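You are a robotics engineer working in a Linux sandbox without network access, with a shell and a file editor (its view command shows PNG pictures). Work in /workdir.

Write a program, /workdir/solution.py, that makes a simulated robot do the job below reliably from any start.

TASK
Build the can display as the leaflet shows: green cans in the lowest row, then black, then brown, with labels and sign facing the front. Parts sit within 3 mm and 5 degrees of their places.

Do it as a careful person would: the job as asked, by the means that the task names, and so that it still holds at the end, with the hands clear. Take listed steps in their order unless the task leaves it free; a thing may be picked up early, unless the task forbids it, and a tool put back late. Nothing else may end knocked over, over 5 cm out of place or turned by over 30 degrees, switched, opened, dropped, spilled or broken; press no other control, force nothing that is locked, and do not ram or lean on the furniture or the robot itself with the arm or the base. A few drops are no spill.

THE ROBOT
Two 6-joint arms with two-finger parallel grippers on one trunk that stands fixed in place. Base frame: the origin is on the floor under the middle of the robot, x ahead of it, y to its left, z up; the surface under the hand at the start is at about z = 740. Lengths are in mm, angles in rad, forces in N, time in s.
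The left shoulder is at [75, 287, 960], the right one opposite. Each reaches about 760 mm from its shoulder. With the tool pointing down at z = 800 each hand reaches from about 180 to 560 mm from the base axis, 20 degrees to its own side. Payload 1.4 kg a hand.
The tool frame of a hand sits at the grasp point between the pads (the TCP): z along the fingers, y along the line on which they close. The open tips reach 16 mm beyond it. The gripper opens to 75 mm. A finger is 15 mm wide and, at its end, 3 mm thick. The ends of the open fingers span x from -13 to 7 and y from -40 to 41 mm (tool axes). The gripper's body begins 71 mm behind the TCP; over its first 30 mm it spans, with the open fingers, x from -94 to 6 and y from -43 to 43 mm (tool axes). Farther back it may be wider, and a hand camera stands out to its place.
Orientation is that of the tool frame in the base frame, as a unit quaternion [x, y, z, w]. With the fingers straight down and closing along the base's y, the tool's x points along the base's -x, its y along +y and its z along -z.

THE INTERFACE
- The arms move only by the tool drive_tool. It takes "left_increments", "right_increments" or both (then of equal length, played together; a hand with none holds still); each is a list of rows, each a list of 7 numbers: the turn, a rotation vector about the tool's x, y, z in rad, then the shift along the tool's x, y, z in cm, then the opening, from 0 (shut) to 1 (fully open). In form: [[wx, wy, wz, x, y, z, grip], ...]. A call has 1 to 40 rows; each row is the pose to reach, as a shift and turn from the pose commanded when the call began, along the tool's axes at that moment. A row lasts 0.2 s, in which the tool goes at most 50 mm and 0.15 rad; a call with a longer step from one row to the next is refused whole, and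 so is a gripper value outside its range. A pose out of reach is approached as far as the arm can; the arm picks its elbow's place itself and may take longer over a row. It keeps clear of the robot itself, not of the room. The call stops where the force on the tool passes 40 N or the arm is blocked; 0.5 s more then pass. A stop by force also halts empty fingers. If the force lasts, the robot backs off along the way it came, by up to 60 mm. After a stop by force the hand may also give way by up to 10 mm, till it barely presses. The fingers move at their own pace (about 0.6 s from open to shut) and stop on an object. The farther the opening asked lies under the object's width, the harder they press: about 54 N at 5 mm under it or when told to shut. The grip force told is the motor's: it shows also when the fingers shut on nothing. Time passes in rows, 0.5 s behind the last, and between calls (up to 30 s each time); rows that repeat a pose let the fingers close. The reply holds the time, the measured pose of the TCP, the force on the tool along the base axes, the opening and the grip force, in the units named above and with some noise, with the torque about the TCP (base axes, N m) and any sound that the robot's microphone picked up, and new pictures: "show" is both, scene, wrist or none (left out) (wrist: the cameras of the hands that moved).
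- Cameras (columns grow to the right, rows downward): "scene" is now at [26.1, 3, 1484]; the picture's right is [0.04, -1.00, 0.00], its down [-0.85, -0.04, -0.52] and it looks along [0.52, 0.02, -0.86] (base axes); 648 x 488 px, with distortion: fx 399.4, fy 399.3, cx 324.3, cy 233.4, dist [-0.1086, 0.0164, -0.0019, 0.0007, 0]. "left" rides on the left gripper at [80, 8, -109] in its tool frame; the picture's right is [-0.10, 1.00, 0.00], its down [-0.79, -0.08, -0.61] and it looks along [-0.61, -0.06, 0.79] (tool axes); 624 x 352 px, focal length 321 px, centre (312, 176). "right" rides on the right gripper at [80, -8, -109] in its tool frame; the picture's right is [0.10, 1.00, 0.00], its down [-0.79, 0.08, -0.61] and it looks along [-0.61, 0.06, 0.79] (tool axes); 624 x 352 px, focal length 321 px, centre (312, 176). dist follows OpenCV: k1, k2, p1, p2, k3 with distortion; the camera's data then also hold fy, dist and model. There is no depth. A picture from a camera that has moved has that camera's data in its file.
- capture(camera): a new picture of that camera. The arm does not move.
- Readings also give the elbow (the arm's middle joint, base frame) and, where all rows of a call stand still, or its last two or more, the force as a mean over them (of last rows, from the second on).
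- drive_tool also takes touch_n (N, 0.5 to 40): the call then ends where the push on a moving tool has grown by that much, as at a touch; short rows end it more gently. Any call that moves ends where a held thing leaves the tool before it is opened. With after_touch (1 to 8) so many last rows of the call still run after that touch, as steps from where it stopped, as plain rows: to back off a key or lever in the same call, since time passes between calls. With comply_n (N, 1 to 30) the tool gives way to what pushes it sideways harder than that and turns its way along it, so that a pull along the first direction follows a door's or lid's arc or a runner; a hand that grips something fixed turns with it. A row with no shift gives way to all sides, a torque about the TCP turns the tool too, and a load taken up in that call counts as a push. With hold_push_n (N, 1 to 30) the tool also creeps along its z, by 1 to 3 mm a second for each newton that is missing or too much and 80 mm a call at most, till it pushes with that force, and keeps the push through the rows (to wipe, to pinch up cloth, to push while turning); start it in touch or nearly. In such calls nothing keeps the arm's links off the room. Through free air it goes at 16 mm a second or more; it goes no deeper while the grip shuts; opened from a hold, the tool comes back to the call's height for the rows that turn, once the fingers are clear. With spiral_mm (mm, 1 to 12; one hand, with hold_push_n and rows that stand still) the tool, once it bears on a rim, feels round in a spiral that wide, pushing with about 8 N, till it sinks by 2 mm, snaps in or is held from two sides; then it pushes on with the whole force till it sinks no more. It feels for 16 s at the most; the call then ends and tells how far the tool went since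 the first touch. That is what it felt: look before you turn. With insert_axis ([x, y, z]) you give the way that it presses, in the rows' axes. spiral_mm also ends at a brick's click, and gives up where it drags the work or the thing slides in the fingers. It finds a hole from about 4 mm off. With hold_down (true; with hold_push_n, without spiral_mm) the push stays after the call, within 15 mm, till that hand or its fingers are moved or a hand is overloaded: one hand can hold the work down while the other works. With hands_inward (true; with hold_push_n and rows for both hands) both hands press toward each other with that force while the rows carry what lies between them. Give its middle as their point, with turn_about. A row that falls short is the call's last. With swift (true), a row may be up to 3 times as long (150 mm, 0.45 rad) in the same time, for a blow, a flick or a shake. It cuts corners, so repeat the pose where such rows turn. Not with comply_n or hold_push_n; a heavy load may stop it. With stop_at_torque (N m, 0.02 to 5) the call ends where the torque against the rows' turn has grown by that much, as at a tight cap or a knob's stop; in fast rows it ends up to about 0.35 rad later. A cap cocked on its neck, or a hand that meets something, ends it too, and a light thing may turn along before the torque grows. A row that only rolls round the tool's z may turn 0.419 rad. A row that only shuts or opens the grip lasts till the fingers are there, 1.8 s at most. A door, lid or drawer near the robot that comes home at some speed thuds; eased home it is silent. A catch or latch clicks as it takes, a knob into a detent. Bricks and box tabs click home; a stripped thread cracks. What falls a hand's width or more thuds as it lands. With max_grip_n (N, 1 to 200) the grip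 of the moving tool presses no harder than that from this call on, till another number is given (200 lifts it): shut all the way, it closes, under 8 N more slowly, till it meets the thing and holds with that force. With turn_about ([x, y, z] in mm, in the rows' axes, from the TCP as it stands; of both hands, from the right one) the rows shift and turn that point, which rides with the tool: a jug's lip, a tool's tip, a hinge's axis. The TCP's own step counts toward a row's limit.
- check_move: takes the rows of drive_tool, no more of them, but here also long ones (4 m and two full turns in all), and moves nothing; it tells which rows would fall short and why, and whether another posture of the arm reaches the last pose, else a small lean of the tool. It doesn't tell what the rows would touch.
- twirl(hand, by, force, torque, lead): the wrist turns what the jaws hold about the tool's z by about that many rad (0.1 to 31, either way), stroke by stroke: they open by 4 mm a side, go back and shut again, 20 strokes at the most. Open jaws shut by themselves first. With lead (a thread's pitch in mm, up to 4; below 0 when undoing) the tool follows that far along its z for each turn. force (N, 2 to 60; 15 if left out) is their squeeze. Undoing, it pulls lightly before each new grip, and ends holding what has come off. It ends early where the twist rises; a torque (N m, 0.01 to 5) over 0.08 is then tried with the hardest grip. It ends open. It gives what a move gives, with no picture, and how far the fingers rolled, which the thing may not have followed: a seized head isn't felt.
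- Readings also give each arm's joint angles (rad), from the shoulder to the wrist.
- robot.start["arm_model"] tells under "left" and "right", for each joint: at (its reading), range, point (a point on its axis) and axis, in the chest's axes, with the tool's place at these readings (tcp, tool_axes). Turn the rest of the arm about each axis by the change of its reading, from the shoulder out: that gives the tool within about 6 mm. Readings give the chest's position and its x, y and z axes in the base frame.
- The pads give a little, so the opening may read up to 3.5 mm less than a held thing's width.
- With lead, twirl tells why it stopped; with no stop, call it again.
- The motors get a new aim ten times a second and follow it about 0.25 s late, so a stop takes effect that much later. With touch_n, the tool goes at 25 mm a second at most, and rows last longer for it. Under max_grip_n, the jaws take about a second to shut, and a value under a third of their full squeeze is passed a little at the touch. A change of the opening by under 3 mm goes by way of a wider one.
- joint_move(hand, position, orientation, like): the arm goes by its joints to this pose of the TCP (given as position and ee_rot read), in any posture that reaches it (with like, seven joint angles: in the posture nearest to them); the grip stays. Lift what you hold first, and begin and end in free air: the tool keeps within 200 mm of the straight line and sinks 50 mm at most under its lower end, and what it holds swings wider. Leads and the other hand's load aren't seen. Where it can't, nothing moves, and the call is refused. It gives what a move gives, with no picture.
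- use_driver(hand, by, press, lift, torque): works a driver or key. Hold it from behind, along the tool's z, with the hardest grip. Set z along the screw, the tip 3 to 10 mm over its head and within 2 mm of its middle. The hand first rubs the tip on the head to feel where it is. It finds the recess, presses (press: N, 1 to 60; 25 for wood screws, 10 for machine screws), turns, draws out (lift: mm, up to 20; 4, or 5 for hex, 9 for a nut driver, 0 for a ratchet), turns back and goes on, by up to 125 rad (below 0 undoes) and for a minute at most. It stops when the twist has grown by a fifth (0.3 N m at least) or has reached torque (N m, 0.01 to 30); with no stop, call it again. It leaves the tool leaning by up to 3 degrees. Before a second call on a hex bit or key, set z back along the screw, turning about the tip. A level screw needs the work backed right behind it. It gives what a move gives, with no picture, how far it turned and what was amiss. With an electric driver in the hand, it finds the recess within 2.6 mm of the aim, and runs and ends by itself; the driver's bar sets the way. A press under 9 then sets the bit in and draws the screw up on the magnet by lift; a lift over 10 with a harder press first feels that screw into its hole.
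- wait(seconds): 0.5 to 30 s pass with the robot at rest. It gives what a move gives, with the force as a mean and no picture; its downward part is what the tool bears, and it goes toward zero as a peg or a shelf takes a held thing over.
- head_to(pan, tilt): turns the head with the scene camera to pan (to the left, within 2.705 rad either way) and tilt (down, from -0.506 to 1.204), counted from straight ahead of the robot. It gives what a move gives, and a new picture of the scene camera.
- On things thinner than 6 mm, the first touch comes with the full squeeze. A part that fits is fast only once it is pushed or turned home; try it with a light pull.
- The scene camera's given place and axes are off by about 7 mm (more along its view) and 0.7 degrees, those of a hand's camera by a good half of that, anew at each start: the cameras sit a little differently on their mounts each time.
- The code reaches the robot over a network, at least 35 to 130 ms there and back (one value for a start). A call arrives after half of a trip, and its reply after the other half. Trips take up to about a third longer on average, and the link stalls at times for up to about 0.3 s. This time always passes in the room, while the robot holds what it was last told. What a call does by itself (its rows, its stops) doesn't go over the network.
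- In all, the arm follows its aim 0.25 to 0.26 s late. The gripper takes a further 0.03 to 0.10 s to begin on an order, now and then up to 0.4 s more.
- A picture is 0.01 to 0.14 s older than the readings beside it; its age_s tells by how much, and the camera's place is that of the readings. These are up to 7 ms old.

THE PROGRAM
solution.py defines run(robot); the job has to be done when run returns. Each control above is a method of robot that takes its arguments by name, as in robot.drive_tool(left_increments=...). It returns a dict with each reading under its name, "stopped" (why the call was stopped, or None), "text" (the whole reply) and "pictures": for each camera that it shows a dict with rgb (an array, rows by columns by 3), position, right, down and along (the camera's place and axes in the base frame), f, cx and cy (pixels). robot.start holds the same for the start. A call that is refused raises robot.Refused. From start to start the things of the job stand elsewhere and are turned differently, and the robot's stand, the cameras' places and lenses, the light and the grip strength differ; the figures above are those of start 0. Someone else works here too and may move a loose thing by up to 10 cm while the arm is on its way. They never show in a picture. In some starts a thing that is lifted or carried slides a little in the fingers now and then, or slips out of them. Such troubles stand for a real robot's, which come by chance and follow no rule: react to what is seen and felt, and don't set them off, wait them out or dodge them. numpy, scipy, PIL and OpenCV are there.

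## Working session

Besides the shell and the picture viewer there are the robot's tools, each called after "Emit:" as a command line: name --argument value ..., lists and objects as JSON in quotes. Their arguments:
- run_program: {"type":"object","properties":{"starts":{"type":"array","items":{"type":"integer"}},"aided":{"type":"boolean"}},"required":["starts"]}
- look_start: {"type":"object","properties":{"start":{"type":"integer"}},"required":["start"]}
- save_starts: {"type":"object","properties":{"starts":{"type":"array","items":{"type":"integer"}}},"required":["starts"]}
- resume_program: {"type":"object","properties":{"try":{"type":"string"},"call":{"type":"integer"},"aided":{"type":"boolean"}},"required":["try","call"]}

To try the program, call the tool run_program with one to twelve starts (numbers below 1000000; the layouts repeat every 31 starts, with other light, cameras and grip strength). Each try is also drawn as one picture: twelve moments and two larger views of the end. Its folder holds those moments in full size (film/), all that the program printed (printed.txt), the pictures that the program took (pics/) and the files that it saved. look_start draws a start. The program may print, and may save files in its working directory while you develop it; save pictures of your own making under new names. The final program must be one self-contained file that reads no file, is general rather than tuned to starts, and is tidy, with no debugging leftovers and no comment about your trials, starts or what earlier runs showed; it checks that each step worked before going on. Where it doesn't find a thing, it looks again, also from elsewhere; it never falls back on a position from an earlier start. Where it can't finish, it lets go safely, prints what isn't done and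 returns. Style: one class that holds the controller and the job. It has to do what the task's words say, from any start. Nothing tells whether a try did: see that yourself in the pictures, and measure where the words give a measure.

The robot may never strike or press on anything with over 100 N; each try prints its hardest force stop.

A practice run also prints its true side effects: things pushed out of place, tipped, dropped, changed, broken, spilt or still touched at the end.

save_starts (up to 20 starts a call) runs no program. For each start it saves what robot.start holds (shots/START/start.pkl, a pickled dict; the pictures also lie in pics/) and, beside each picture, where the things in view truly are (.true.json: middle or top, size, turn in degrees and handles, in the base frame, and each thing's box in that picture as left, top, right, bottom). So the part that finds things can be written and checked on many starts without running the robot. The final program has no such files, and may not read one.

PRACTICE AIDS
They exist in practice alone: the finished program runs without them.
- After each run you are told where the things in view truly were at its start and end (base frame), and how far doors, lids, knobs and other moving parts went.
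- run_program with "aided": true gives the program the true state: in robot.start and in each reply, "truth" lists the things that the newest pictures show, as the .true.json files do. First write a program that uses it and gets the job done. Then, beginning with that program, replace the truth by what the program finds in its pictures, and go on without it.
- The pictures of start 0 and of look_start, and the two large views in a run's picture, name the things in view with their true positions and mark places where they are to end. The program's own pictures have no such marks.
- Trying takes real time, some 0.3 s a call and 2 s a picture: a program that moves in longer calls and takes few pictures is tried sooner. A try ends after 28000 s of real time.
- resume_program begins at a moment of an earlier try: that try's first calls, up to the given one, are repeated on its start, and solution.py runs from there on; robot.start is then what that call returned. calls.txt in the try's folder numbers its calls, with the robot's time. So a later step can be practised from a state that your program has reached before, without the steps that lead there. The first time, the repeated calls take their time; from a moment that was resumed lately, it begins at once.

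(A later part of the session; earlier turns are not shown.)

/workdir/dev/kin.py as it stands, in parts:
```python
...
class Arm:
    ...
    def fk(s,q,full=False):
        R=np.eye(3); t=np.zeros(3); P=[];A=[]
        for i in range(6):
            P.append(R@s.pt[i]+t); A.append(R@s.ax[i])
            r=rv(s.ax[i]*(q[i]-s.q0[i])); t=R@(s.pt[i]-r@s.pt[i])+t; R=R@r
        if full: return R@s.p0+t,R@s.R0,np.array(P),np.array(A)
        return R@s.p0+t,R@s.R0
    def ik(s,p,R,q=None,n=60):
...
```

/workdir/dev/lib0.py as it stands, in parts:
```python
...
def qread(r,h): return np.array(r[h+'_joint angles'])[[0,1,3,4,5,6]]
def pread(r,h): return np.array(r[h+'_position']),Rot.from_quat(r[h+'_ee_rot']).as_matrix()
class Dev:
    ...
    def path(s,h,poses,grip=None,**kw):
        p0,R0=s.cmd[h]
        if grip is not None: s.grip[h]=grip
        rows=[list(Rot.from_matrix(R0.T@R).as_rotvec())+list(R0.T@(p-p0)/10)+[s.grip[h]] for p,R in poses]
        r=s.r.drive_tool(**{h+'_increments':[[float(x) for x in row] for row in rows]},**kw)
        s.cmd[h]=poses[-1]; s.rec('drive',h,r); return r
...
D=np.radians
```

View /workdir/dev/a.png

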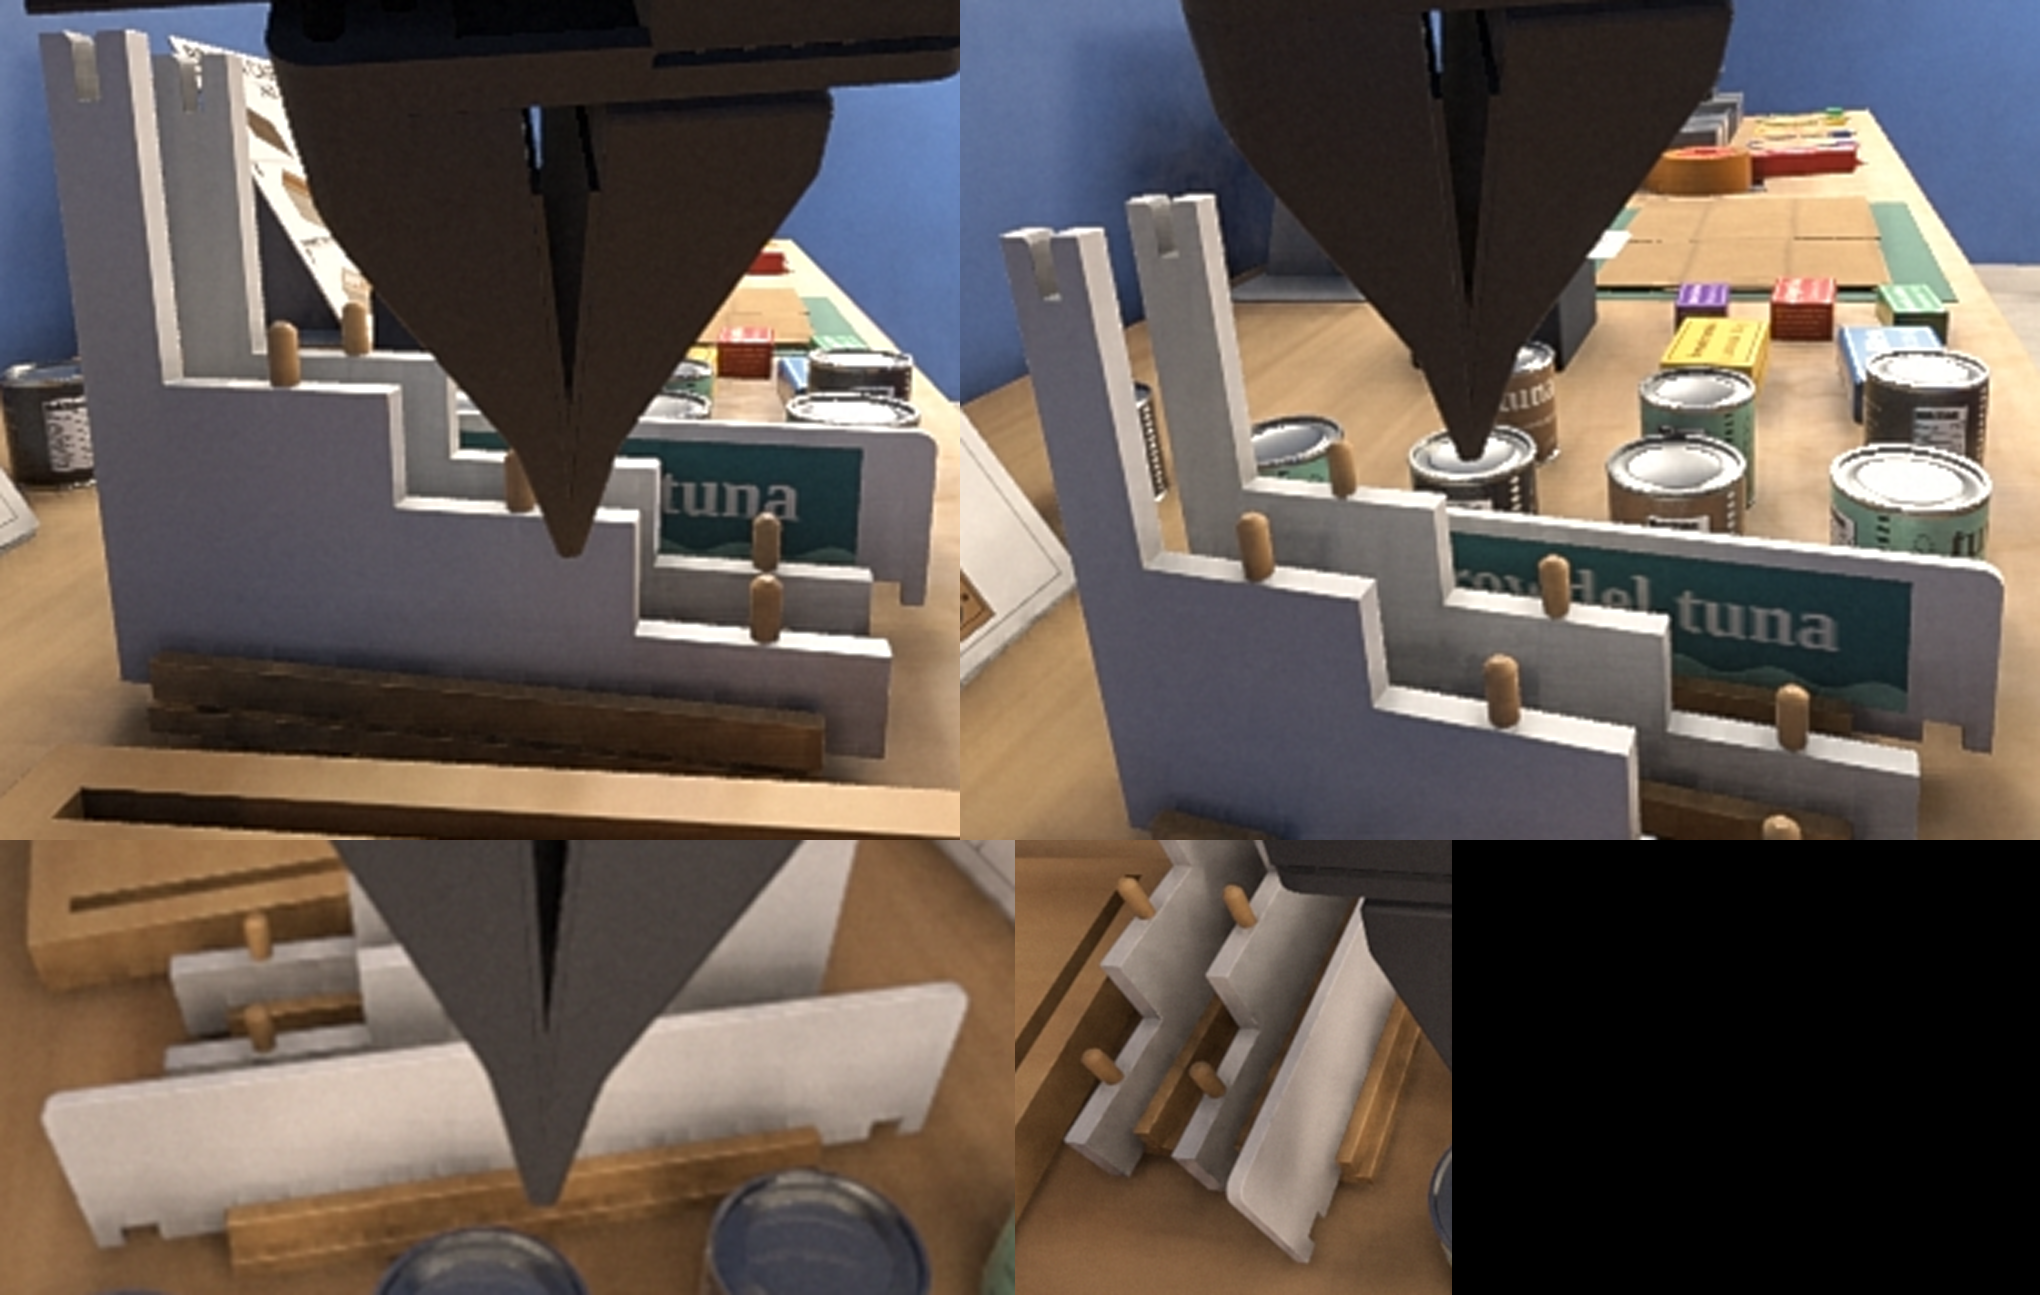

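```bash
cd /workdir; mkdir -p src; cat > src/geo.py <<'E'
import cv2
import numpy as np
from types import SimpleNamespace as Record
from scipy.spatial.transform import Rotation

RAD = np.pi / 180
EX, EY, EZ = np.eye(3)


# ---------------------------------------------------------------- poses (4 x 4, mm and rad)

def turn(vector):
    return cv2.Rodrigues(np.array(vector, float))[0]


def turn_vector(matrix):
    m = matrix
    v = np.array([m[2, 1] - m[1, 2], m[0, 2] - m[2, 0], m[1, 0] - m[0, 1]]) / 2
    sine, cosine = np.linalg.norm(v), (m[0, 0] + m[1, 1] + m[2, 2] - 1) / 2
    if cosine < -0.9:
        return Rotation.from_matrix(m[:3, :3]).as_rotvec()
    return v if sine < 1e-9 else v * np.arctan2(sine, cosine) / sine


def pose(position=(0, 0, 0), rotation=None):
    result = np.eye(4)
    result[:3, 3] = position
    if rotation is not None:
        result[:3, :3] = rotation
    return result


def shift(x=0.0, y=0.0, z=0.0):
    return pose((x, y, z))


def spin(axis, angle):
    return pose(rotation=turn(axis * angle))


def flat(x, y, z, yaw):
    return pose((x, y, z), turn(EZ * yaw))


def inverse(t):
    return pose(-t[:3, :3].T @ t[:3, 3], t[:3, :3].T)


def apply(t, points):
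    return np.asarray(points, float) @ t[:3, :3].T + t[:3, 3]


def nudge(vector):
    """The pose with this shift (first three) and rotation vector (last three)."""
    return pose(vector[:3], turn(vector[3:]))


def offset(a, b):
    """The vector v for which a @ nudge(v) is b."""
    return np.concatenate([(b[:3, 3] - a[:3, 3]) @ a[:3, :3], turn_vector(a[:3, :3].T @ b[:3, :3])])


def blend(a, b, share):
    return a @ nudge(offset(a, b) * share)


def yaw_of(t):
    return np.arctan2(t[1, 0] - t[0, 1], t[0, 0] + t[1, 1])


def tilt_of(t):
    return np.arccos(np.clip(t[2, 2], -1, 1))


def wrap(angle, period=2 * np.pi):
    return (angle + period / 2) % period - period / 2


def unit(v):
    v = np.asarray(v, float)
    return v / np.maximum(np.linalg.norm(v, axis=-1, keepdims=True), 1e-9)


def norm(v):
    return np.linalg.norm(v, axis=-1)
E
cat > dev/vis0.py <<'E'
import sys; sys.path.insert(0,'src')
from geo import *
# edges: arrays of rows [p(3), d(3), n1(3), n2(3), polarity]
def edge(a,b,n1,n2,dark=0,step=4.,margin=1.2):
    a,b=np.array(a,float),np.array(b,float); L=norm(b-a); n=max(1,int(round(L/step)))
    t=(np.arange(n)+.5)/n
    return np.c_[a+np.outer(t,b-a),np.tile(np.r_[(b-a)/L,n1,n2,dark],(n,1))]
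def prism(outline,lo,hi,frame=np.eye(3),hole=False,step=4.):
    out=[];n=len(outline); P=np.array(outline,float)
    N=[unit(np.cross(np.r_[P[(i+1)%n]-P[i],0],EZ))*(-1 if hole else 1) for i in range(n)]
    for i in range(n):
        a,b=P[i],P[(i+1)%n]
        out.append(edge([*a,hi],[*b,hi],EZ,N[i],1 if hole else 0,step))
        if hole: continue
        out.append(edge([*a,lo],[*b,lo],-EZ,N[i],0,step))
        out.append(edge([*a,lo],[*a,hi],N[i-1],N[i],0,step))
    E=np.vstack(out)
    for k in range(0,12,3): E[:,k:k+3]=E[:,k:k+3]@frame.T
    return E
def ring(x,y,z,r,n,dark=1):
    a=np.arange(n)*2*np.pi/n; c,s,o=np.cos(a),np.sin(a),np.zeros(n)
    return np.c_[x+r*c,y+r*s,o+z,-s,c,o,o,o,o+1,-c,-s,o,o+dark]
def rect(x0,x1,y0,y1): return [(x0,y0),(x1,y0),(x1,y1),(x0,y1)]
UP=np.array([[1,0,0],[0,0,-1],[0,1,0.]])
DIM=dict(sx=115,sw=10,s0=-106,s1=106, x1=-42,x2=20,x3=83,z1=35,z2=65,z3=95,p1=-74,p2=-11,p3=52,pr=4,ph=17,nx=94,nw=6,nd=14,
 hx=115,hr=4.5,wx=70,wr=28,w2=35,gx=115,gw=11,gd=8,lx=90,l0=5,l1=20,px=105,pz0=8,pz1=52,bt=25,sl=105,st=4.5,shl=128,shw=30)
def models(D):
    d=Record(**D); M={}
    E=[prism(rect(-135,135,-120,120),0,d.bt)]+[prism(rect(s*d.sx-d.sw/2,s*d.sx+d.sw/2,d.s0,d.s1),0,d.bt,hole=True) for s in (-1,1)]
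    M['base']=Record(edges=np.vstack(E),boxes=np.array([[[-135,-120,0],[135,120,25]]]),pegs=[])
    o=[(-d.sl,0),(d.sl,0),(d.sl,175),(d.nx+d.nw/2,175),(d.nx+d.nw/2,175-d.nd),(d.nx-d.nw/2,175-d.nd),(d.nx-d.nw/2,175),(d.x3,175),(d.x3,d.z3),(d.x2,d.z3),(d.x2,d.z2),(d.x1,d.z2),(d.x1,d.z1),(-d.sl,d.z1)]
    M['side']=Record(edges=prism(o,-d.st,d.st,UP,step=3),boxes=np.array([[[x,-4.5,0],[105,4.5,z]] for x,z in((-105,d.z1),(d.x1,d.z2),(d.x2,d.z3),(d.x3,175-d.nd))]),pegs=[(d.p1,0,d.z1,d.ph,d.pr),(d.p2,0,d.z2,d.ph,d.pr),(d.p3,0,d.z3,d.ph,d.pr)])
    for k,w in (('shelf3',(-d.wx,0,d.wx)),('shelf2',(-d.w2,d.w2))):
        E=[prism(rect(-d.shl,d.shl,-d.shw,d.shw),0,12)]+[ring(x,0,12,d.wr,36) for x in w]+[ring(x,0,12,d.hr,12) for x in (-d.hx,d.hx)]
        M[k]=Record(edges=np.vstack(E),boxes=np.array([[[-128,-30,0],[128,30,12]]]),pegs=[])
    o=[(-128,0),(-d.gx-d.gw/2,0),(-d.gx-d.gw/2,d.gd),(-d.gx+d.gw/2,d.gd),(-d.gx+d.gw/2,0),(d.gx-d.gw/2,0),(d.gx-d.gw/2,d.gd),(d.gx+d.gw/2,d.gd),(d.gx+d.gw/2,0),(128,0),(128,60),(-128,60)]
    pr=prism(rect(-d.px,d.px,d.pz0,d.pz1),2.5,2.5,UP,hole=True); pr[:,9:12]*=-1e-3
    M['sign']=Record(edges=np.vstack([prism(o,-2.5,2.5,UP,step=3),pr]),boxes=np.array([[[-128,-2.5,d.gd],[128,2.5,60]]]),pegs=[])
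    M['rest']=Record(edges=np.zeros((0,13)),boxes=np.array([[[-60,-90,0],[60,90,21]]]),pegs=[])
    return M
def mkview(p,name):
    v=Record(name=name,T=pose(p['position'],Rotation.from_matrix(np.c_[p['right'],p['down'],p['along']]).as_matrix()),f=np.array([p['f'],p.get('fy',p['f'])]),c=np.array([p['cx'],p['cy']]),dist=p.get('dist'),rgb=p['rgb'])
    v.img=p['rgb'].astype(np.float32); v.mask=np.ones(v.img.shape[:2],bool); v.T0=v.T.copy()
    return v
PIX=-.5
def project(v,X):
    x=X[:,:2]/np.maximum(X[:,2:],1)
    if v.dist is not None:
        k1,k2,p1,p2,k3=v.dist; r=np.minimum((x*x).sum(1),2); a,b=x.T
        x=x*(1+r*(k1+r*(k2+r*k3)))[:,None]+np.c_[2*p1*a*b+p2*(r+2*a*a),p1*(r+2*b*b)+2*p2*a*b]
    return x*v.f+v.c+PIX
def blocked(eye,X,boxes,shrink=.5):
    d=eye-X; d[np.abs(d)<1e-9]=1e-9
    a=(boxes[:,0]+shrink-X[:,None])/d[:,None]; b=(boxes[:,1]-shrink-X[:,None])/d[:,None]
    n=np.minimum(a,b).max(2); f=np.maximum(a,b).min(2)
    return ((n<f)&(f>0)&(n<1)).any(1)
def alledges(m,eye):
    E=[m.edges]
    for x,y,z,h,r in m.pegs:
        t=unit(np.r_[eye[:2]-[x,y],0]); s=np.cross(EZ,t)
        for k in (-1,1): E.append(edge([x,y,z+2]+k*r*s,[x,y,z+h-r]+k*r*s,t,-t+k*s*.01,0,3))
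        c=np.array([x,y,z+h-r]); u=unit(np.cross(eye-c,s))
        for a in (-.6,0,.6):
            n=u*np.cos(a)+s*np.sin(a); E.append(np.r_[c+r*n,s*np.cos(a)-u*np.sin(a),t,-t,0][None])
    return np.vstack(E)
def visible(v,m,T,others):
    eye=apply(inverse(T),v.T[:3,3]); E=alledges(m,eye); ray=unit(eye-E[:,:3])
    f1,f2=(E[:,6:9]*ray).sum(1),(E[:,9:12]*ray).sum(1)
    ok=np.maximum(f1,f2)>.05
    W=apply(T,E[:,:3]); X=apply(inverse(v.T),W); u=project(v,X); h,w=v.mask.shape
    ok&=(X[:,2]>30)&(u[:,0]>4)&(u[:,0]<w-5)&(u[:,1]>4)&(u[:,1]<h-5)
    i=np.where(ok)[0]; i=i[v.mask[u[i,1].astype(int),u[i,0].astype(int)]]
    for m2,T2 in others:
        I=inverse(T2); i=i[~blocked(apply(I,v.T[:3,3]),apply(I,W[i]),m2.boxes,.5 if m2 is m and T2 is T else -1)]
    t=project(v,apply(inverse(v.T)@T,E[i,:3]+E[i,3:6]))-u[i]; good=norm(t)>.3*v.f[0]/X[i,2]
    i=i[good]; t=unit(t[good])
    return i,u[i],np.c_[-t[:,1],t[:,0]],E
def profiles(v,u,n,L):
    s=np.arange(-L,L+.1,.5); t=np.c_[n[:,1],-n[:,0]]; acc=0
    for k in (-1.5,0,1.5):
        g=(u+k*t)[:,None]+s[None,:,None]*n[:,None]
        acc=acc+cv2.remap(v.img,g.astype(np.float32),None,cv2.INTER_CUBIC,borderMode=cv2.BORDER_REPLICATE)/3
    return s,acc
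def search(v,u,n,L,thr=5):
    s,p=profiles(v,u,n,L+1.5); g=norm(p[:,2:]-p[:,:-2])/1.7; s=s[1:-1]
    c=g[:,1:-1]; pk=(c>=g[:,:-2])&(c>g[:,2:])&(c>thr)
    sc=np.where(pk,np.minimum(c,25)*np.exp(-.5*(s[1:-1]/(.6*L))**2),0); k=sc.argmax(1); r=np.arange(len(k))
    a,b,e=g[r,k],g[r,k+1],g[r,k+2]
    d=s[k+1]+.25*(a-e)/np.minimum(a-2*b+e,-1e-6)
    return d,sc[r,k]>0,b
def edgemaps(v,sig):
    im=cv2.GaussianBlur(np.log(v.img+20),(0,0),.8); gx=cv2.Sobel(im,-1,1,0)/8; gy=cv2.Sobel(im,-1,0,1)/8; o=[]
    for k in range(8):
        a=k*np.pi/8; g=norm(gx*np.cos(a)+gy*np.sin(a))-norm(gy*np.cos(a)-gx*np.sin(a))
        g=np.clip(g/.05,0,1).astype(np.float32)*v.mask; o.append(cv2.GaussianBlur(g,(0,0),sig)-cv2.GaussianBlur(g,(0,0),sig*3))
    return np.array(o)
def coarse(v,objs,R=40,rolls=np.arange(-8,9,1.)*RAD):
    maps=np.pad(edgemaps(v,2),((0,0),(R+60,R+60),(R+60,R+60))); U=[];N=[]
    for m,T in objs:
        i,u,n,E=visible(v,m,T,objs); U.append(u);N.append(n)
    U=np.vstack(U);N=np.vstack(N); X=np.c_[(U-v.c-PIX)/v.f,np.ones(len(U))]
    k=np.round(np.arctan2(N[:,1],N[:,0])/np.pi*8).astype(int)%8
    st=max(1,len(U)//300); X=X[::st];k=k[::st]; best=(-1e9,None)
    g=np.arange(-R,R+1,2.5)/v.f[0]
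    W=np.array([[a,b,c] for a in g for b in g for c in rolls]); Rs=Rotation.from_rotvec(W).as_matrix().astype(np.float32)
    Y=X.astype(np.float32)@Rs; u=np.clip((Y[...,:2]/Y[...,2:]*v.f+v.c+R+60).astype(int),0,[maps.shape[2]-1,maps.shape[1]-1])
    sc=maps[k,u[...,1],u[...,0]].mean(1); v.T=v.T@pose(rotation=Rs[sc.argmax()].astype(float)); return sc.max()
def draw(v,objs,s=2):
    im=cv2.resize(v.rgb[:,:,::-1],None,fx=s,fy=s,interpolation=cv2.INTER_CUBIC)
    for m,T in objs:
        i,u,n,E=visible(v,m,T,objs)
        for p in u: cv2.circle(im,tuple(np.round(((p+.5)*s-.5)*16).astype(int)),12,(255,0,255),-1,cv2.LINE_AA,4)
    return im[::-1,::-1].copy() if v.name!='scene' else im
E
cat > dev/ba.py <<'E'
import sys,pickle; sys.path.insert(0,'dev')
from vis0 import *
import vis0
np.set_printoptions(precision=2,suppress=True,linewidth=200)
def load(run):
    L=pickle.load(open(f'runs/{run}/log.pkl','rb')); V=[]
    for i,e in enumerate(L):
        if e['kind']!='cap': continue
        for c,p in e['r']['pictures'].items():
            v=mkview(p,c); v.i=i; v.r=e['last']; v.cmd=e['cmd']
            if c=='scene' and i<5: continue
            if c!='scene':
                if v.r[c+'_grip_width']>5: continue
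                m=np.ones((352,624),np.uint8); cv2.fillPoly(m,[np.array([(312,112),(215,240),(195,290),(100,310),(100,352),(524,352),(524,310),(429,290),(409,240)])],0); v.mask=m>0
            V.append(v)
    return L,V
def objects(L):
    O=[]
    for t in L[0]['r']['truth']:
        k={'display base':'base','stepped side':'side','three-well shelf':'shelf3','two-well shelf':'shelf2','header sign':'sign'}.get(t['name'])
        if k: O.append([k,flat(*t['centre'][:2],t['foot_top_z'][0],t['yaw']*RAD)])
    T=[o[1] for o in O if o[0]=='side']; T=min(T,key=lambda t:t[1,3])
    O.append(['rest',T@flat(0,0,-8,np.pi/2)])
    return O
def solve(V,O,D,Ls,free,objfree):
    keys=free
    for Lr in Ls:
        M=models(D); objs=[(M[k],T) for k,T in O]
        Md=[models({**D,k:D[k]+.01}) for k in keys]
        n=6*len(V)+6*len(O)+len(keys); H=np.zeros((n,n)); b=np.zeros(n); res=[]
        for a,v in enumerate(V):
            rs=[]
            for j,(m,T) in enumerate(objs):
                if not len(m.edges): continue
                i,u,nn,E=visible(v,m,T,objs)
                if len(i)<5: continue
                d,ok,st=search(v,u,nn,Lr); i,u,nn,d,st=i[ok],u[ok],nn[ok],d[ok],st[ok]
                P=E[i,:3]; I=inverse(v.T); J=[];idx=[]
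                for k in range(6):
                    e=np.zeros(6); e[k]=1e-4
                    J.append(((project(v,apply(inverse(v.T@nudge(e))@T,P))-u)*nn).sum(1)/1e-4); idx.append(6*a+k)
                    if objfree: J.append(((project(v,apply(I@T@nudge(e),P))-u)*nn).sum(1)/1e-4); idx.append(6*len(V)+6*j+k)
                eye=apply(inverse(T),v.T[:3,3])
                for k,m2 in enumerate(Md):
                    E2=alledges(m2[O[j][0]],eye)
                    if len(E2)!=len(E): print('len',keys[k]); continue
                    if np.abs(E2-E).max()>1e-6: J.append(((project(v,apply(I@T,E2[i,:3]))-u)*nn).sum(1)/.01); idx.append(6*len(V)+6*len(O)+k)
                J=np.array(J).T; w=np.minimum(st/20,1)/(1+(d/(.15*Lr+.15))**2)/.5**2
                H[np.ix_(idx,idx)]+=J.T@(J*w[:,None]); b[idx]+=J.T@(w*d); rs.append(d)
            v.res=np.concatenate(rs) if rs else np.zeros(1); res.append(v.res)
            s=slice(6*a,6*a+6); W=1/np.array([15,15,15,.1,.1,.1])**2; H[s,s]+=np.diag(W); b[s]+=W*offset(v.T,v.T0)
        for j,(k,T) in enumerate(O):
            s=slice(6*len(V)+6*j,6*len(V)+6*j+6)
            H[s,s]+=np.diag(1/np.array([1e-3]*3+[1e-6]*3 if k=='base' else [1,1,1e-3,1e-6,1e-6,.01] if 'shelf' in k else [1,1,1e-3,.01,1e-6,.01])**2)
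        s=slice(n-len(keys),n); H[s,s]+=np.eye(len(keys))*.5
        x=np.linalg.solve(H,b)
        for a,v in enumerate(V): v.T=v.T@nudge(x[6*a:6*a+6])
        for j,o in enumerate(O): o[1]=o[1]@nudge(x[6*len(V)+6*j:][:6])
        for k,key in enumerate(keys): D[key]+=x[n-len(keys)+k]
        print(Lr,np.median(np.abs(np.concatenate(res))))
    C=np.linalg.inv(H)
    for a,v in enumerate(V): v.C=C[6*a:6*a+6,6*a:6*a+6]
if __name__=='__main__':
    run=sys.argv[1]; L,V=load(run); O=objects(L); D=dict(DIM); M=models(D)
    for v in V: v.sc=coarse(v,[(M[k],T) for k,T in O])
    solve(V,O,D,[12,10,8,8,6,6,5,4],[],False)
    pickle.dump((V,O,D),open(f'dev/ba_{run}.pkl','wb'))
    for v in V: print(v.i,v.name,round(v.sc,3),len(v.res),np.median(np.abs(v.res)).round(2),offset(v.T0,v.T)*[1,1,1,57.3,57.3,57.3])
    ims=[draw(v,[(M[k],T) for k,T in O],1.5) for v in V if v.i in (11,60,62,66,83,182)]
    cv2.imwrite('dev/a.png',np.vstack([np.hstack(ims[i:i+2]) for i in (0,2,4)]))
E
time python3 dev/ba.py 007_start15
```

```text
12 1.6456616520881653
10 1.2011211514472961
8 0.9672766998410225
8 0.8760728053748608
6 0.7227616459131241
6 0.671127550303936
5 0.606996163725853
4 0.5513779036700726
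9 left 0.14 1249 0.29 [-5.65 -9.35  1.24 -6.47  1.65 -0.19]
11 left 0.088 1171 0.83 [ -3.04 -12.1    0.09  -6.36  -2.67  -2.04]
13 left 0.11 1499 0.46 [-11.04  -5.2   -2.32  -6.33   0.3    0.32]
15 left 0.062 1611 1.11 [-6.28 -2.96 -0.9  -3.52 -3.98 -6.17]
17 left 0.075 1812 0.98 [-3.37 -8.87 -2.03 -3.52 -2.66 -3.29]
19 left 0.126 417 0.94 [-9.8  -7.13 -1.4  -3.89  3.69  3.39]
21 left 0.092 1743 1.08 [-3.14 -1.89 -3.78 -4.09 -3.83 -3.5 ]
23 left 0.097 2069 0.38 [-9.94 -6.73 -7.98 -4.68 -2.45 -3.07]
25 left 0.096 1905 0.42 [ -5.79  -7.77 -11.45  -2.1   -4.31  -3.68]
27 left 0.065 2012 1.23 [-9.38 -1.8  -7.36 -2.44 -2.99 -5.83]
29 left 0.093 1780 0.78 [-14.16 -10.72  -2.44  -6.36  -1.24  -2.9 ]
31 left 0.113 192 0.22 [-13.86   2.58   4.65  -4.19   3.42  -0.19]
33 left 0.097 173 0.07 [-1.72 14.68  0.21 -3.36  2.32 -0.17]
35 left 0.121 1194 0.56 [-13.76   0.9   -4.26  -5.1    3.59   1.53]
37 left 0.091 724 0.88 [-4.5  -7.63  3.62 -6.16  0.35  0.15]
39 left 0.091 528 0.78 [-5.85 22.92 -8.15 -2.52 -1.55 -4.29]
41 left 0.097 98 0.1 [20.71 -4.07 -9.43 -3.88 -1.05 -3.08]
43 left 0.15 423 0.23 [-14.66   6.65   3.74  -1.66   5.85   3.19]
45 left 0.094 796 0.3 [-17.85  -2.2    2.87  -5.59   1.09   0.36]
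47 left 0.114 2220 0.64 [-8.62 -9.63 -4.34 -5.3  -2.84 -2.43]
49 left 0.065 1880 1.18 [-3.46 -5.53 -4.26 -3.21 -3.83 -5.08]
51 left 0.107 421 0.74 [ 0.76  1.28 -2.06  0.98 -3.6  -3.31]
53 left 0.076 1376 0.86 [-2.76 -6.57 -5.07 -2.27 -5.   -5.13]
55 left 0.107 660 0.62 [ 12.74 -20.23   1.47  -3.43  -5.47  -5.48]
57 left 0.085 1151 0.48 [-11.77  -4.6    0.37  -5.97   1.52   0.59]
60 left 0.109 792 0.92 [-16.82  -3.46   1.74  -5.42   2.38   3.63]
62 left 0.072 826 0.6 [-12.85   8.18   7.29  -4.6    1.32   2.79]
64 left 0.111 620 0.97 [-12.84  -0.09   0.83  -5.05   2.25   3.77]
66 left 0.111 541 0.65 [  1.46 -10.71   4.61  -7.     0.81  -0.45]
68 left 0.11 444 0.96 [ 0.72 -4.57 -2.25 -6.07  1.42  0.39]
70 left 0.124 766 0.38 [ -4.09 -11.25   3.41  -6.82   1.87  -0.25]
79 right 0.122 1215 0.41 [-4.07  3.3  -3.5   0.56  2.98 -2.81]
83 right 0.088 755 0.94 [ 0.93  3.27 -2.61  1.19 -0.36 -4.86]
87 right 0.109 993 0.31 [-4.99  5.11 -2.03  1.32  2.48 -3.08]
91 right 0.094 954 0.95 [ 2.12 -2.29 -1.86  0.46  0.7  -3.34]
95 right 0.254 303 0.2 [-4.07  1.91 -3.15  1.06  0.98 -3.89]
99 right 0.096 1517 0.66 [-8.13 -0.3  -2.27  0.91  2.45 -3.87]
103 right 0.183 467 0.25 [-8.83  3.1   0.87  0.75  1.33 -4.4 ]
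107 right 0.151 465 0.37 [-6.74  5.87 -3.17  2.22  2.09 -3.44]
111 right 0.15 419 0.37 [-4.9   4.77 -3.1   1.7   1.36 -3.85]
115 right 0.129 501 0.49 [-0.53 -2.92  2.68  0.61 -0.03 -4.48]
119 right 0.051 990 0.56 [-11.65   6.28   0.85   1.92   2.18  -4.4 ]
123 right 0.093 857 0.58 [-7.96 -1.35 -5.82  0.22  2.12 -4.14]
127 right 0.104 675 0.97 [ 0.24 -1.33 -3.18 -0.17  0.53 -3.75]
131 right 0.115 1247 0.55 [-18.69   2.83  -6.2    0.51   4.74  -2.44]
135 right 0.091 757 1.14 [-0.25 -1.22  1.09  0.1  -0.33 -5.11]
139 right 0.095 698 1.06 [-1.66  1.61 -1.86  0.97  0.89 -3.54]
143 right 0.216 374 0.29 [-6.35 -0.63 -2.23  0.07  1.29 -4.21]
147 right 0.172 1352 0.34 [-7.68  3.8  -0.41  1.03  1.21 -3.54]
151 right 0.128 1021 0.41 [-8.15  3.27 -2.04  1.42  1.76 -3.56]
155 right 0.13 985 0.29 [-8.97  0.21 -1.1   1.13  1.62 -4.35]
159 right 0.128 513 0.82 [ 3.41  7.33 -6.6   2.04 -0.46 -4.22]
163 right 0.151 585 0.2 [-10.88   2.58   1.94   0.77   1.38  -4.89]
167 right 0.108 1238 0.43 [-12.1    1.12  -0.99   1.11   2.55  -3.8 ]
171 right 0.136 971 0.56 [-7.72 -8.16 -1.36 -0.53  2.37 -3.97]
175 right 0.129 649 0.69 [ 2.3  -5.34 -4.16 -0.23  0.4  -3.6 ]
178 right 0.153 1535 0.35 [-3.92  2.01 -3.24  1.04  2.52 -2.31]
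180 right 0.136 1385 0.43 [-3.31  2.28 -3.83  0.37  2.62 -1.61]
182 right 0.167 400 0.4 [-3.36 -4.87  0.97 -1.58  1.85 -2.06]
184 right 0.074 435 0.47 [-10.59   8.9  -10.06   1.45   4.33  -3.31]
186 right 0.115 376 0.73 [-7.99  3.35 -4.94  0.22  3.05 -2.09]
188 scene 0.174 2812 0.35 [ 0.91  0.55 -0.79  0.17  0.26 -0.34]
real	0m52.353s
user	0m43.542s
sys	0m8.877s
```

View /workdir/dev/a.png

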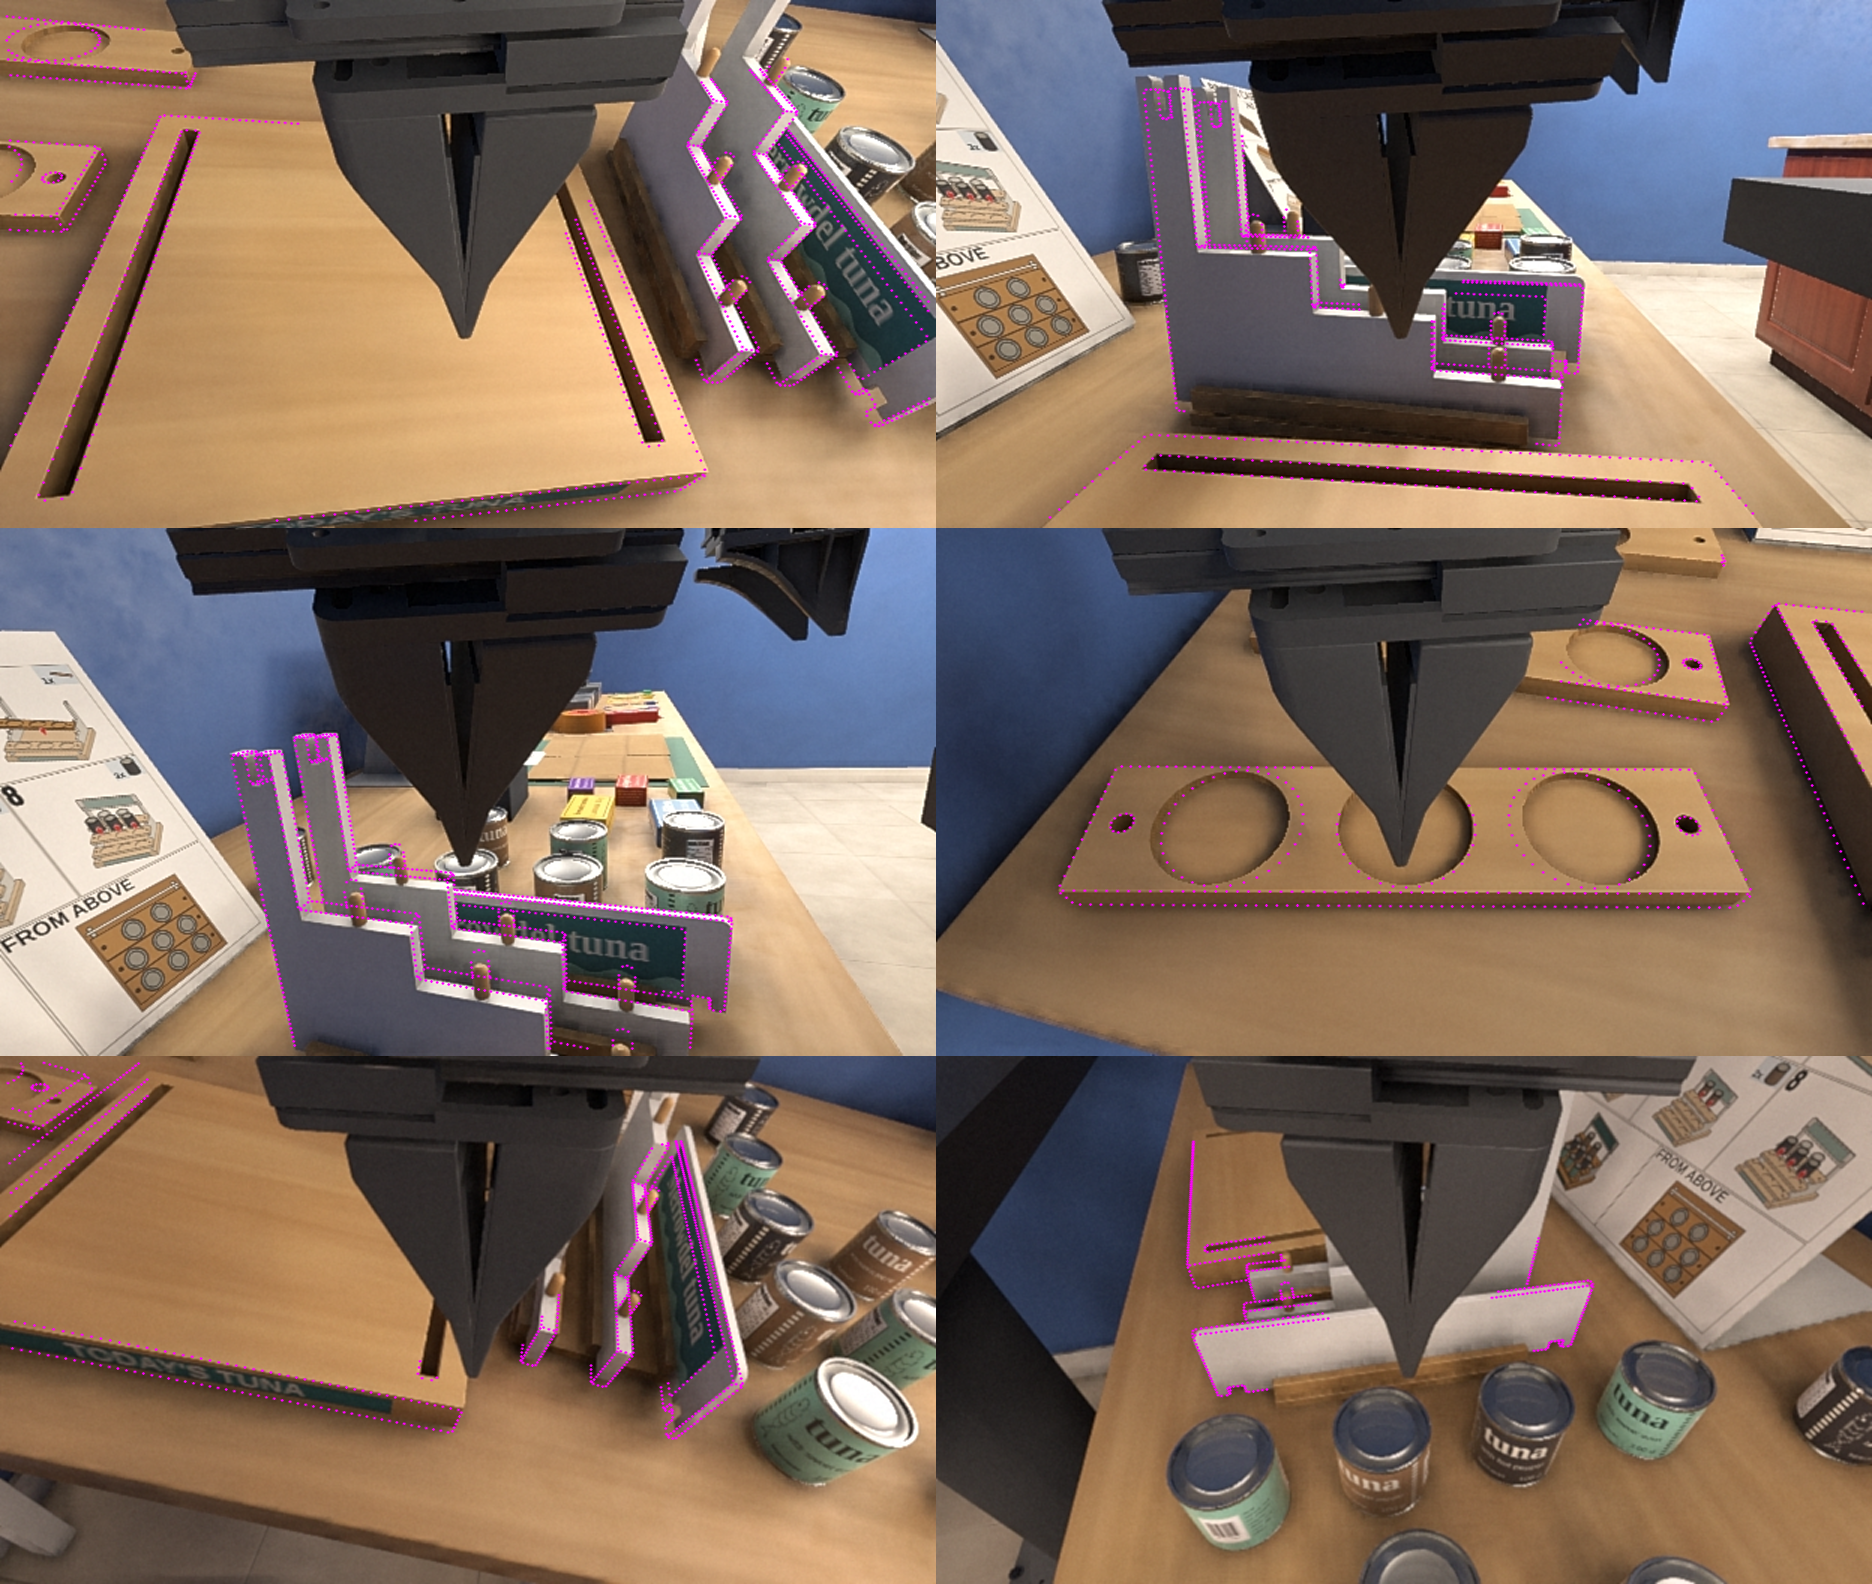

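```bash
cd /workdir; cat > dev/ba2.py <<'E'
import sys,pickle; sys.path.insert(0,'dev')
from ba import *
from kin import Arm
from scipy.optimize import least_squares
def FK(A,q):
    p,R=A.fk(q); return pose(p,R)
def prep(V,L):
    A={h:Arm(L[0]['r'],h) for h in ('left','right')}
    for v in V:
        if v.name=='scene': continue
        a=A[v.name]; r=v.r; v.q=np.array(r[v.name+'_joint angles'])[[0,1,3,4,5,6]]
        v.Tt=pose(r[v.name+'_position'],Rotation.from_quat(r[v.name+'_ee_rot']).as_matrix()); v.mount=inverse(v.Tt)@v.T0
        p,R,P,Ax=a.fk(v.q,True)
        ms=[(1,(P[1]+P[2])/2,1.4),(2,(P[2]+P[3])/2,1.0),(3,P[4],.45),(4,P[5],.4),(5,p+R@[-40,0,-90],.65)]
        v.tau=np.array([sum(Ax[j]@np.cross((c-P[j])/1000,[0,0,-9.81*m]) for k,c,m in ms if k>=j) for j in range(6)])
        v.qc=a.ik(*v.cmd[v.name],v.q)[0]
    return A
def pred(a,v,x,mode):
    dq=x[:6]+x[12:18]*v.tau
    if mode>0: dq=dq+x[18:24]*np.tanh(v.tau/.05)
    if mode>1: dq=dq+x[24:30]*np.tanh((v.q-v.qc)/.005)
    return v.Tt@inverse(FK(a,v.q))@FK(a,v.q+dq)@v.mount@nudge(x[6:12])
SIG=np.r_[[.05]*6,[4]*3,[.007]*3,[.005]*3,[.03]*3,[.02]*12]
def fit(A,V,h,mode,thr):
    G=[v for v in V if v.name==h and np.median(np.abs(v.res))<thr and len(v.res)>400]
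    def f(x): return np.concatenate([offset(v.T,pred(A[h],v,x,mode))/[1.5,1.5,1.5,.005,.005,.005] for v in G]+[x/SIG])
    s=least_squares(f,np.zeros(30),loss='soft_l1',x_scale=SIG); return s.x,G
if __name__=='__main__':
    run=sys.argv[1]; L=pickle.load(open(f'runs/{run}/log.pkl','rb')); V,O,D=pickle.load(open(f'dev/ba_{run}.pkl','rb')); A=prep(V,L)
    if len(sys.argv)>2: D.update(eval(sys.argv[2]))
    for it in range(2):
        M=models(D)
        for h in A:
            x,G=fit(A,V,h,0,.5)
            for v in V:
                if v.name==h and v not in [] and not any(v is g for g in G): v.T=pred(A[h],v,x,0); coarse(v,[(M[k],T) for k,T in O],15,np.arange(-2,2.1,1)*RAD)
        solve(V,O,D,[10,8,6,5,4],[],False)
        solve(V,O,D,[4,3,3,2.5,2],[k for k in D if k not in ('lx','l0','l1')],True)
        print({k:round(float(x),2) for k,x in D.items()})
    pickle.dump((V,O,D),open(f'dev/ba_{run}.pkl','wb')); M=models(D)
    print([(v.i,np.median(np.abs(v.res)).round(2).item()) for v in V])
    for k,T in O: print(k,T[:3,3],yaw_of(T)/RAD,tilt_of(T)/RAD)
    ims=[draw(v,[(M[k],T) for k,T in O],1.5) for v in V if v.i in (11,60,62,66,83,182)]
    cv2.imwrite('dev/a.png',np.vstack([np.hstack(ims[i:i+2]) for i in (0,2,4)]))
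E
time python3 dev/ba2.py 007_start15 "dict(wx=75,wr=27.5,w2=37.5,z1=30,z2=60,z3=90,px=103)" | grep -v "^len"
```

```text
10 0.8172842115163803
8 0.5546242073178291
6 0.4708034824579954
5 0.4240604564547539
4 0.40074143558740616
4 0.39162130281329155
3 0.24059069156646729
3 0.19141548871994019
2.5 0.1703183278441429
2 0.1610771268606186
{'sx': 115.09, 'sw': 10.0, 's0': -105.49, 's1': 105.42, 'x1': -42.93, 'x2': 19.26, 'x3': 81.35, 'z1': 27.95, 'z2': 57.98, 'z3': 87.96, 'p1': -75.11, 'p2': -13.03, 'p3': 49.18, 'pr': 3.85, 'ph': 16.52, 'nx': 93.2, 'nw': 6.63, 'nd': 15.37, 'hx': 115.25, 'hr': 4.01, 'wx': 75.05, 'wr': 27.29, 'w2': 39.99, 'gx': 115.14, 'gw': 11.02, 'gd': 8.12, 'lx': 90.0, 'l0': 5.0, 'l1': 20.0, 'px': 104.68, 'pz0': 9.37, 'pz1': 53.4, 'bt': 24.8, 'sl': 104.97, 'st': 4.58, 'shl': 128.09, 'shw': 30.09}
10 0.19076750427484512
8 0.2025795504450798
6 0.19223355501890182
5 0.17995934933423996
4 0.17067284882068634
4 0.16582107543945312
3 0.16503328830003738
3 0.16200050711631775
2.5 0.15844190120697021
2 0.15286195278167725
{'sx': 115.09, 'sw': 10.0, 's0': -105.5, 's1': 105.44, 'x1': -42.9, 'x2': 19.23, 'x3': 81.31, 'z1': 27.91, 'z2': 57.92, 'z3': 87.85, 'p1': -75.05, 'p2': -13.06, 'p3': 49.05, 'pr': 3.86, 'ph': 16.49, 'nx': 93.2, 'nw': 6.74, 'nd': 15.61, 'hx': 115.28, 'hr': 4.02, 'wx': 75.06, 'wr': 27.29, 'w2': 39.99, 'gx': 115.13, 'gw': 10.99, 'gd': 8.12, 'lx': 90.0, 'l0': 5.0, 'l1': 20.0, 'px': 104.69, 'pz0': 9.52, 'pz1': 53.41, 'bt': 24.76, 'sl': 104.92, 'st': 4.59, 'shl': 128.13, 'shw': 30.1}
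[(9, 0.13), (11, 0.42), (13, 0.13), (15, 0.12), (17, 0.13), (19, 0.12), (21, 0.11), (23, 0.11), (25, 0.12), (27, 0.11), (29, 0.12), (31, 0.08), (33, 0.05), (35, 0.18), (37, 0.11), (39, 0.27), (41, 0.11), (43, 0.14), (45, 0.14), (47, 0.11), (49, 0.12), (51, 0.41), (53, 0.12), (55, 0.39), (57, 0.13), (60, 0.13), (62, 0.11), (64, 0.13), (66, 0.22), (68, 0.78), (70, 0.1), (79, 0.2), (83, 0.13), (87, 0.18), (91, 0.17), (95, 0.18), (99, 0.2), (103, 0.15), (107, 0.12), (111, 0.11), (115, 0.38), (119, 0.27), (123, 0.15), (127, 0.22), (131, 0.22), (135, 0.15), (139, 0.17), (143, 0.19), (147, 0.19), (151, 0.17), (155, 0.2), (159, 0.1), (163, 0.16), (167, 0.22), (171, 0.32), (175, 0.17), (178, 0.2), (180, 0.25), (182, 0.15), (184, 0.19), (186, 0.24), (188, 0.17)]
base [426.  42. 740.] -87.00000040968695 1.9931546459655188e-05
side [ 470.26 -140.71  748.  ] -2.5326485801103855 0.005508232951367573
side [ 468.27 -185.68  748.  ] -2.5405747255065627 0.012849035538091153
shelf3 [352.61 355.57 740.  ] -76.75350246055845 1.1000103948581645e-05
shelf3 [487.46 342.56 740.  ] -89.14235213057721 6.776618231767655e-06
shelf2 [635.03 320.2  740.  ] -87.59355048881194 4.436338000413295e-06
sign [ 466.46 -230.69  748.  ] 177.49228339240906 0.18576741360007418
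rest [ 468. -185.  740.] 88.0 0.0
real	1m9.062s
user	1m8.381s
sys	0m1.022s
```

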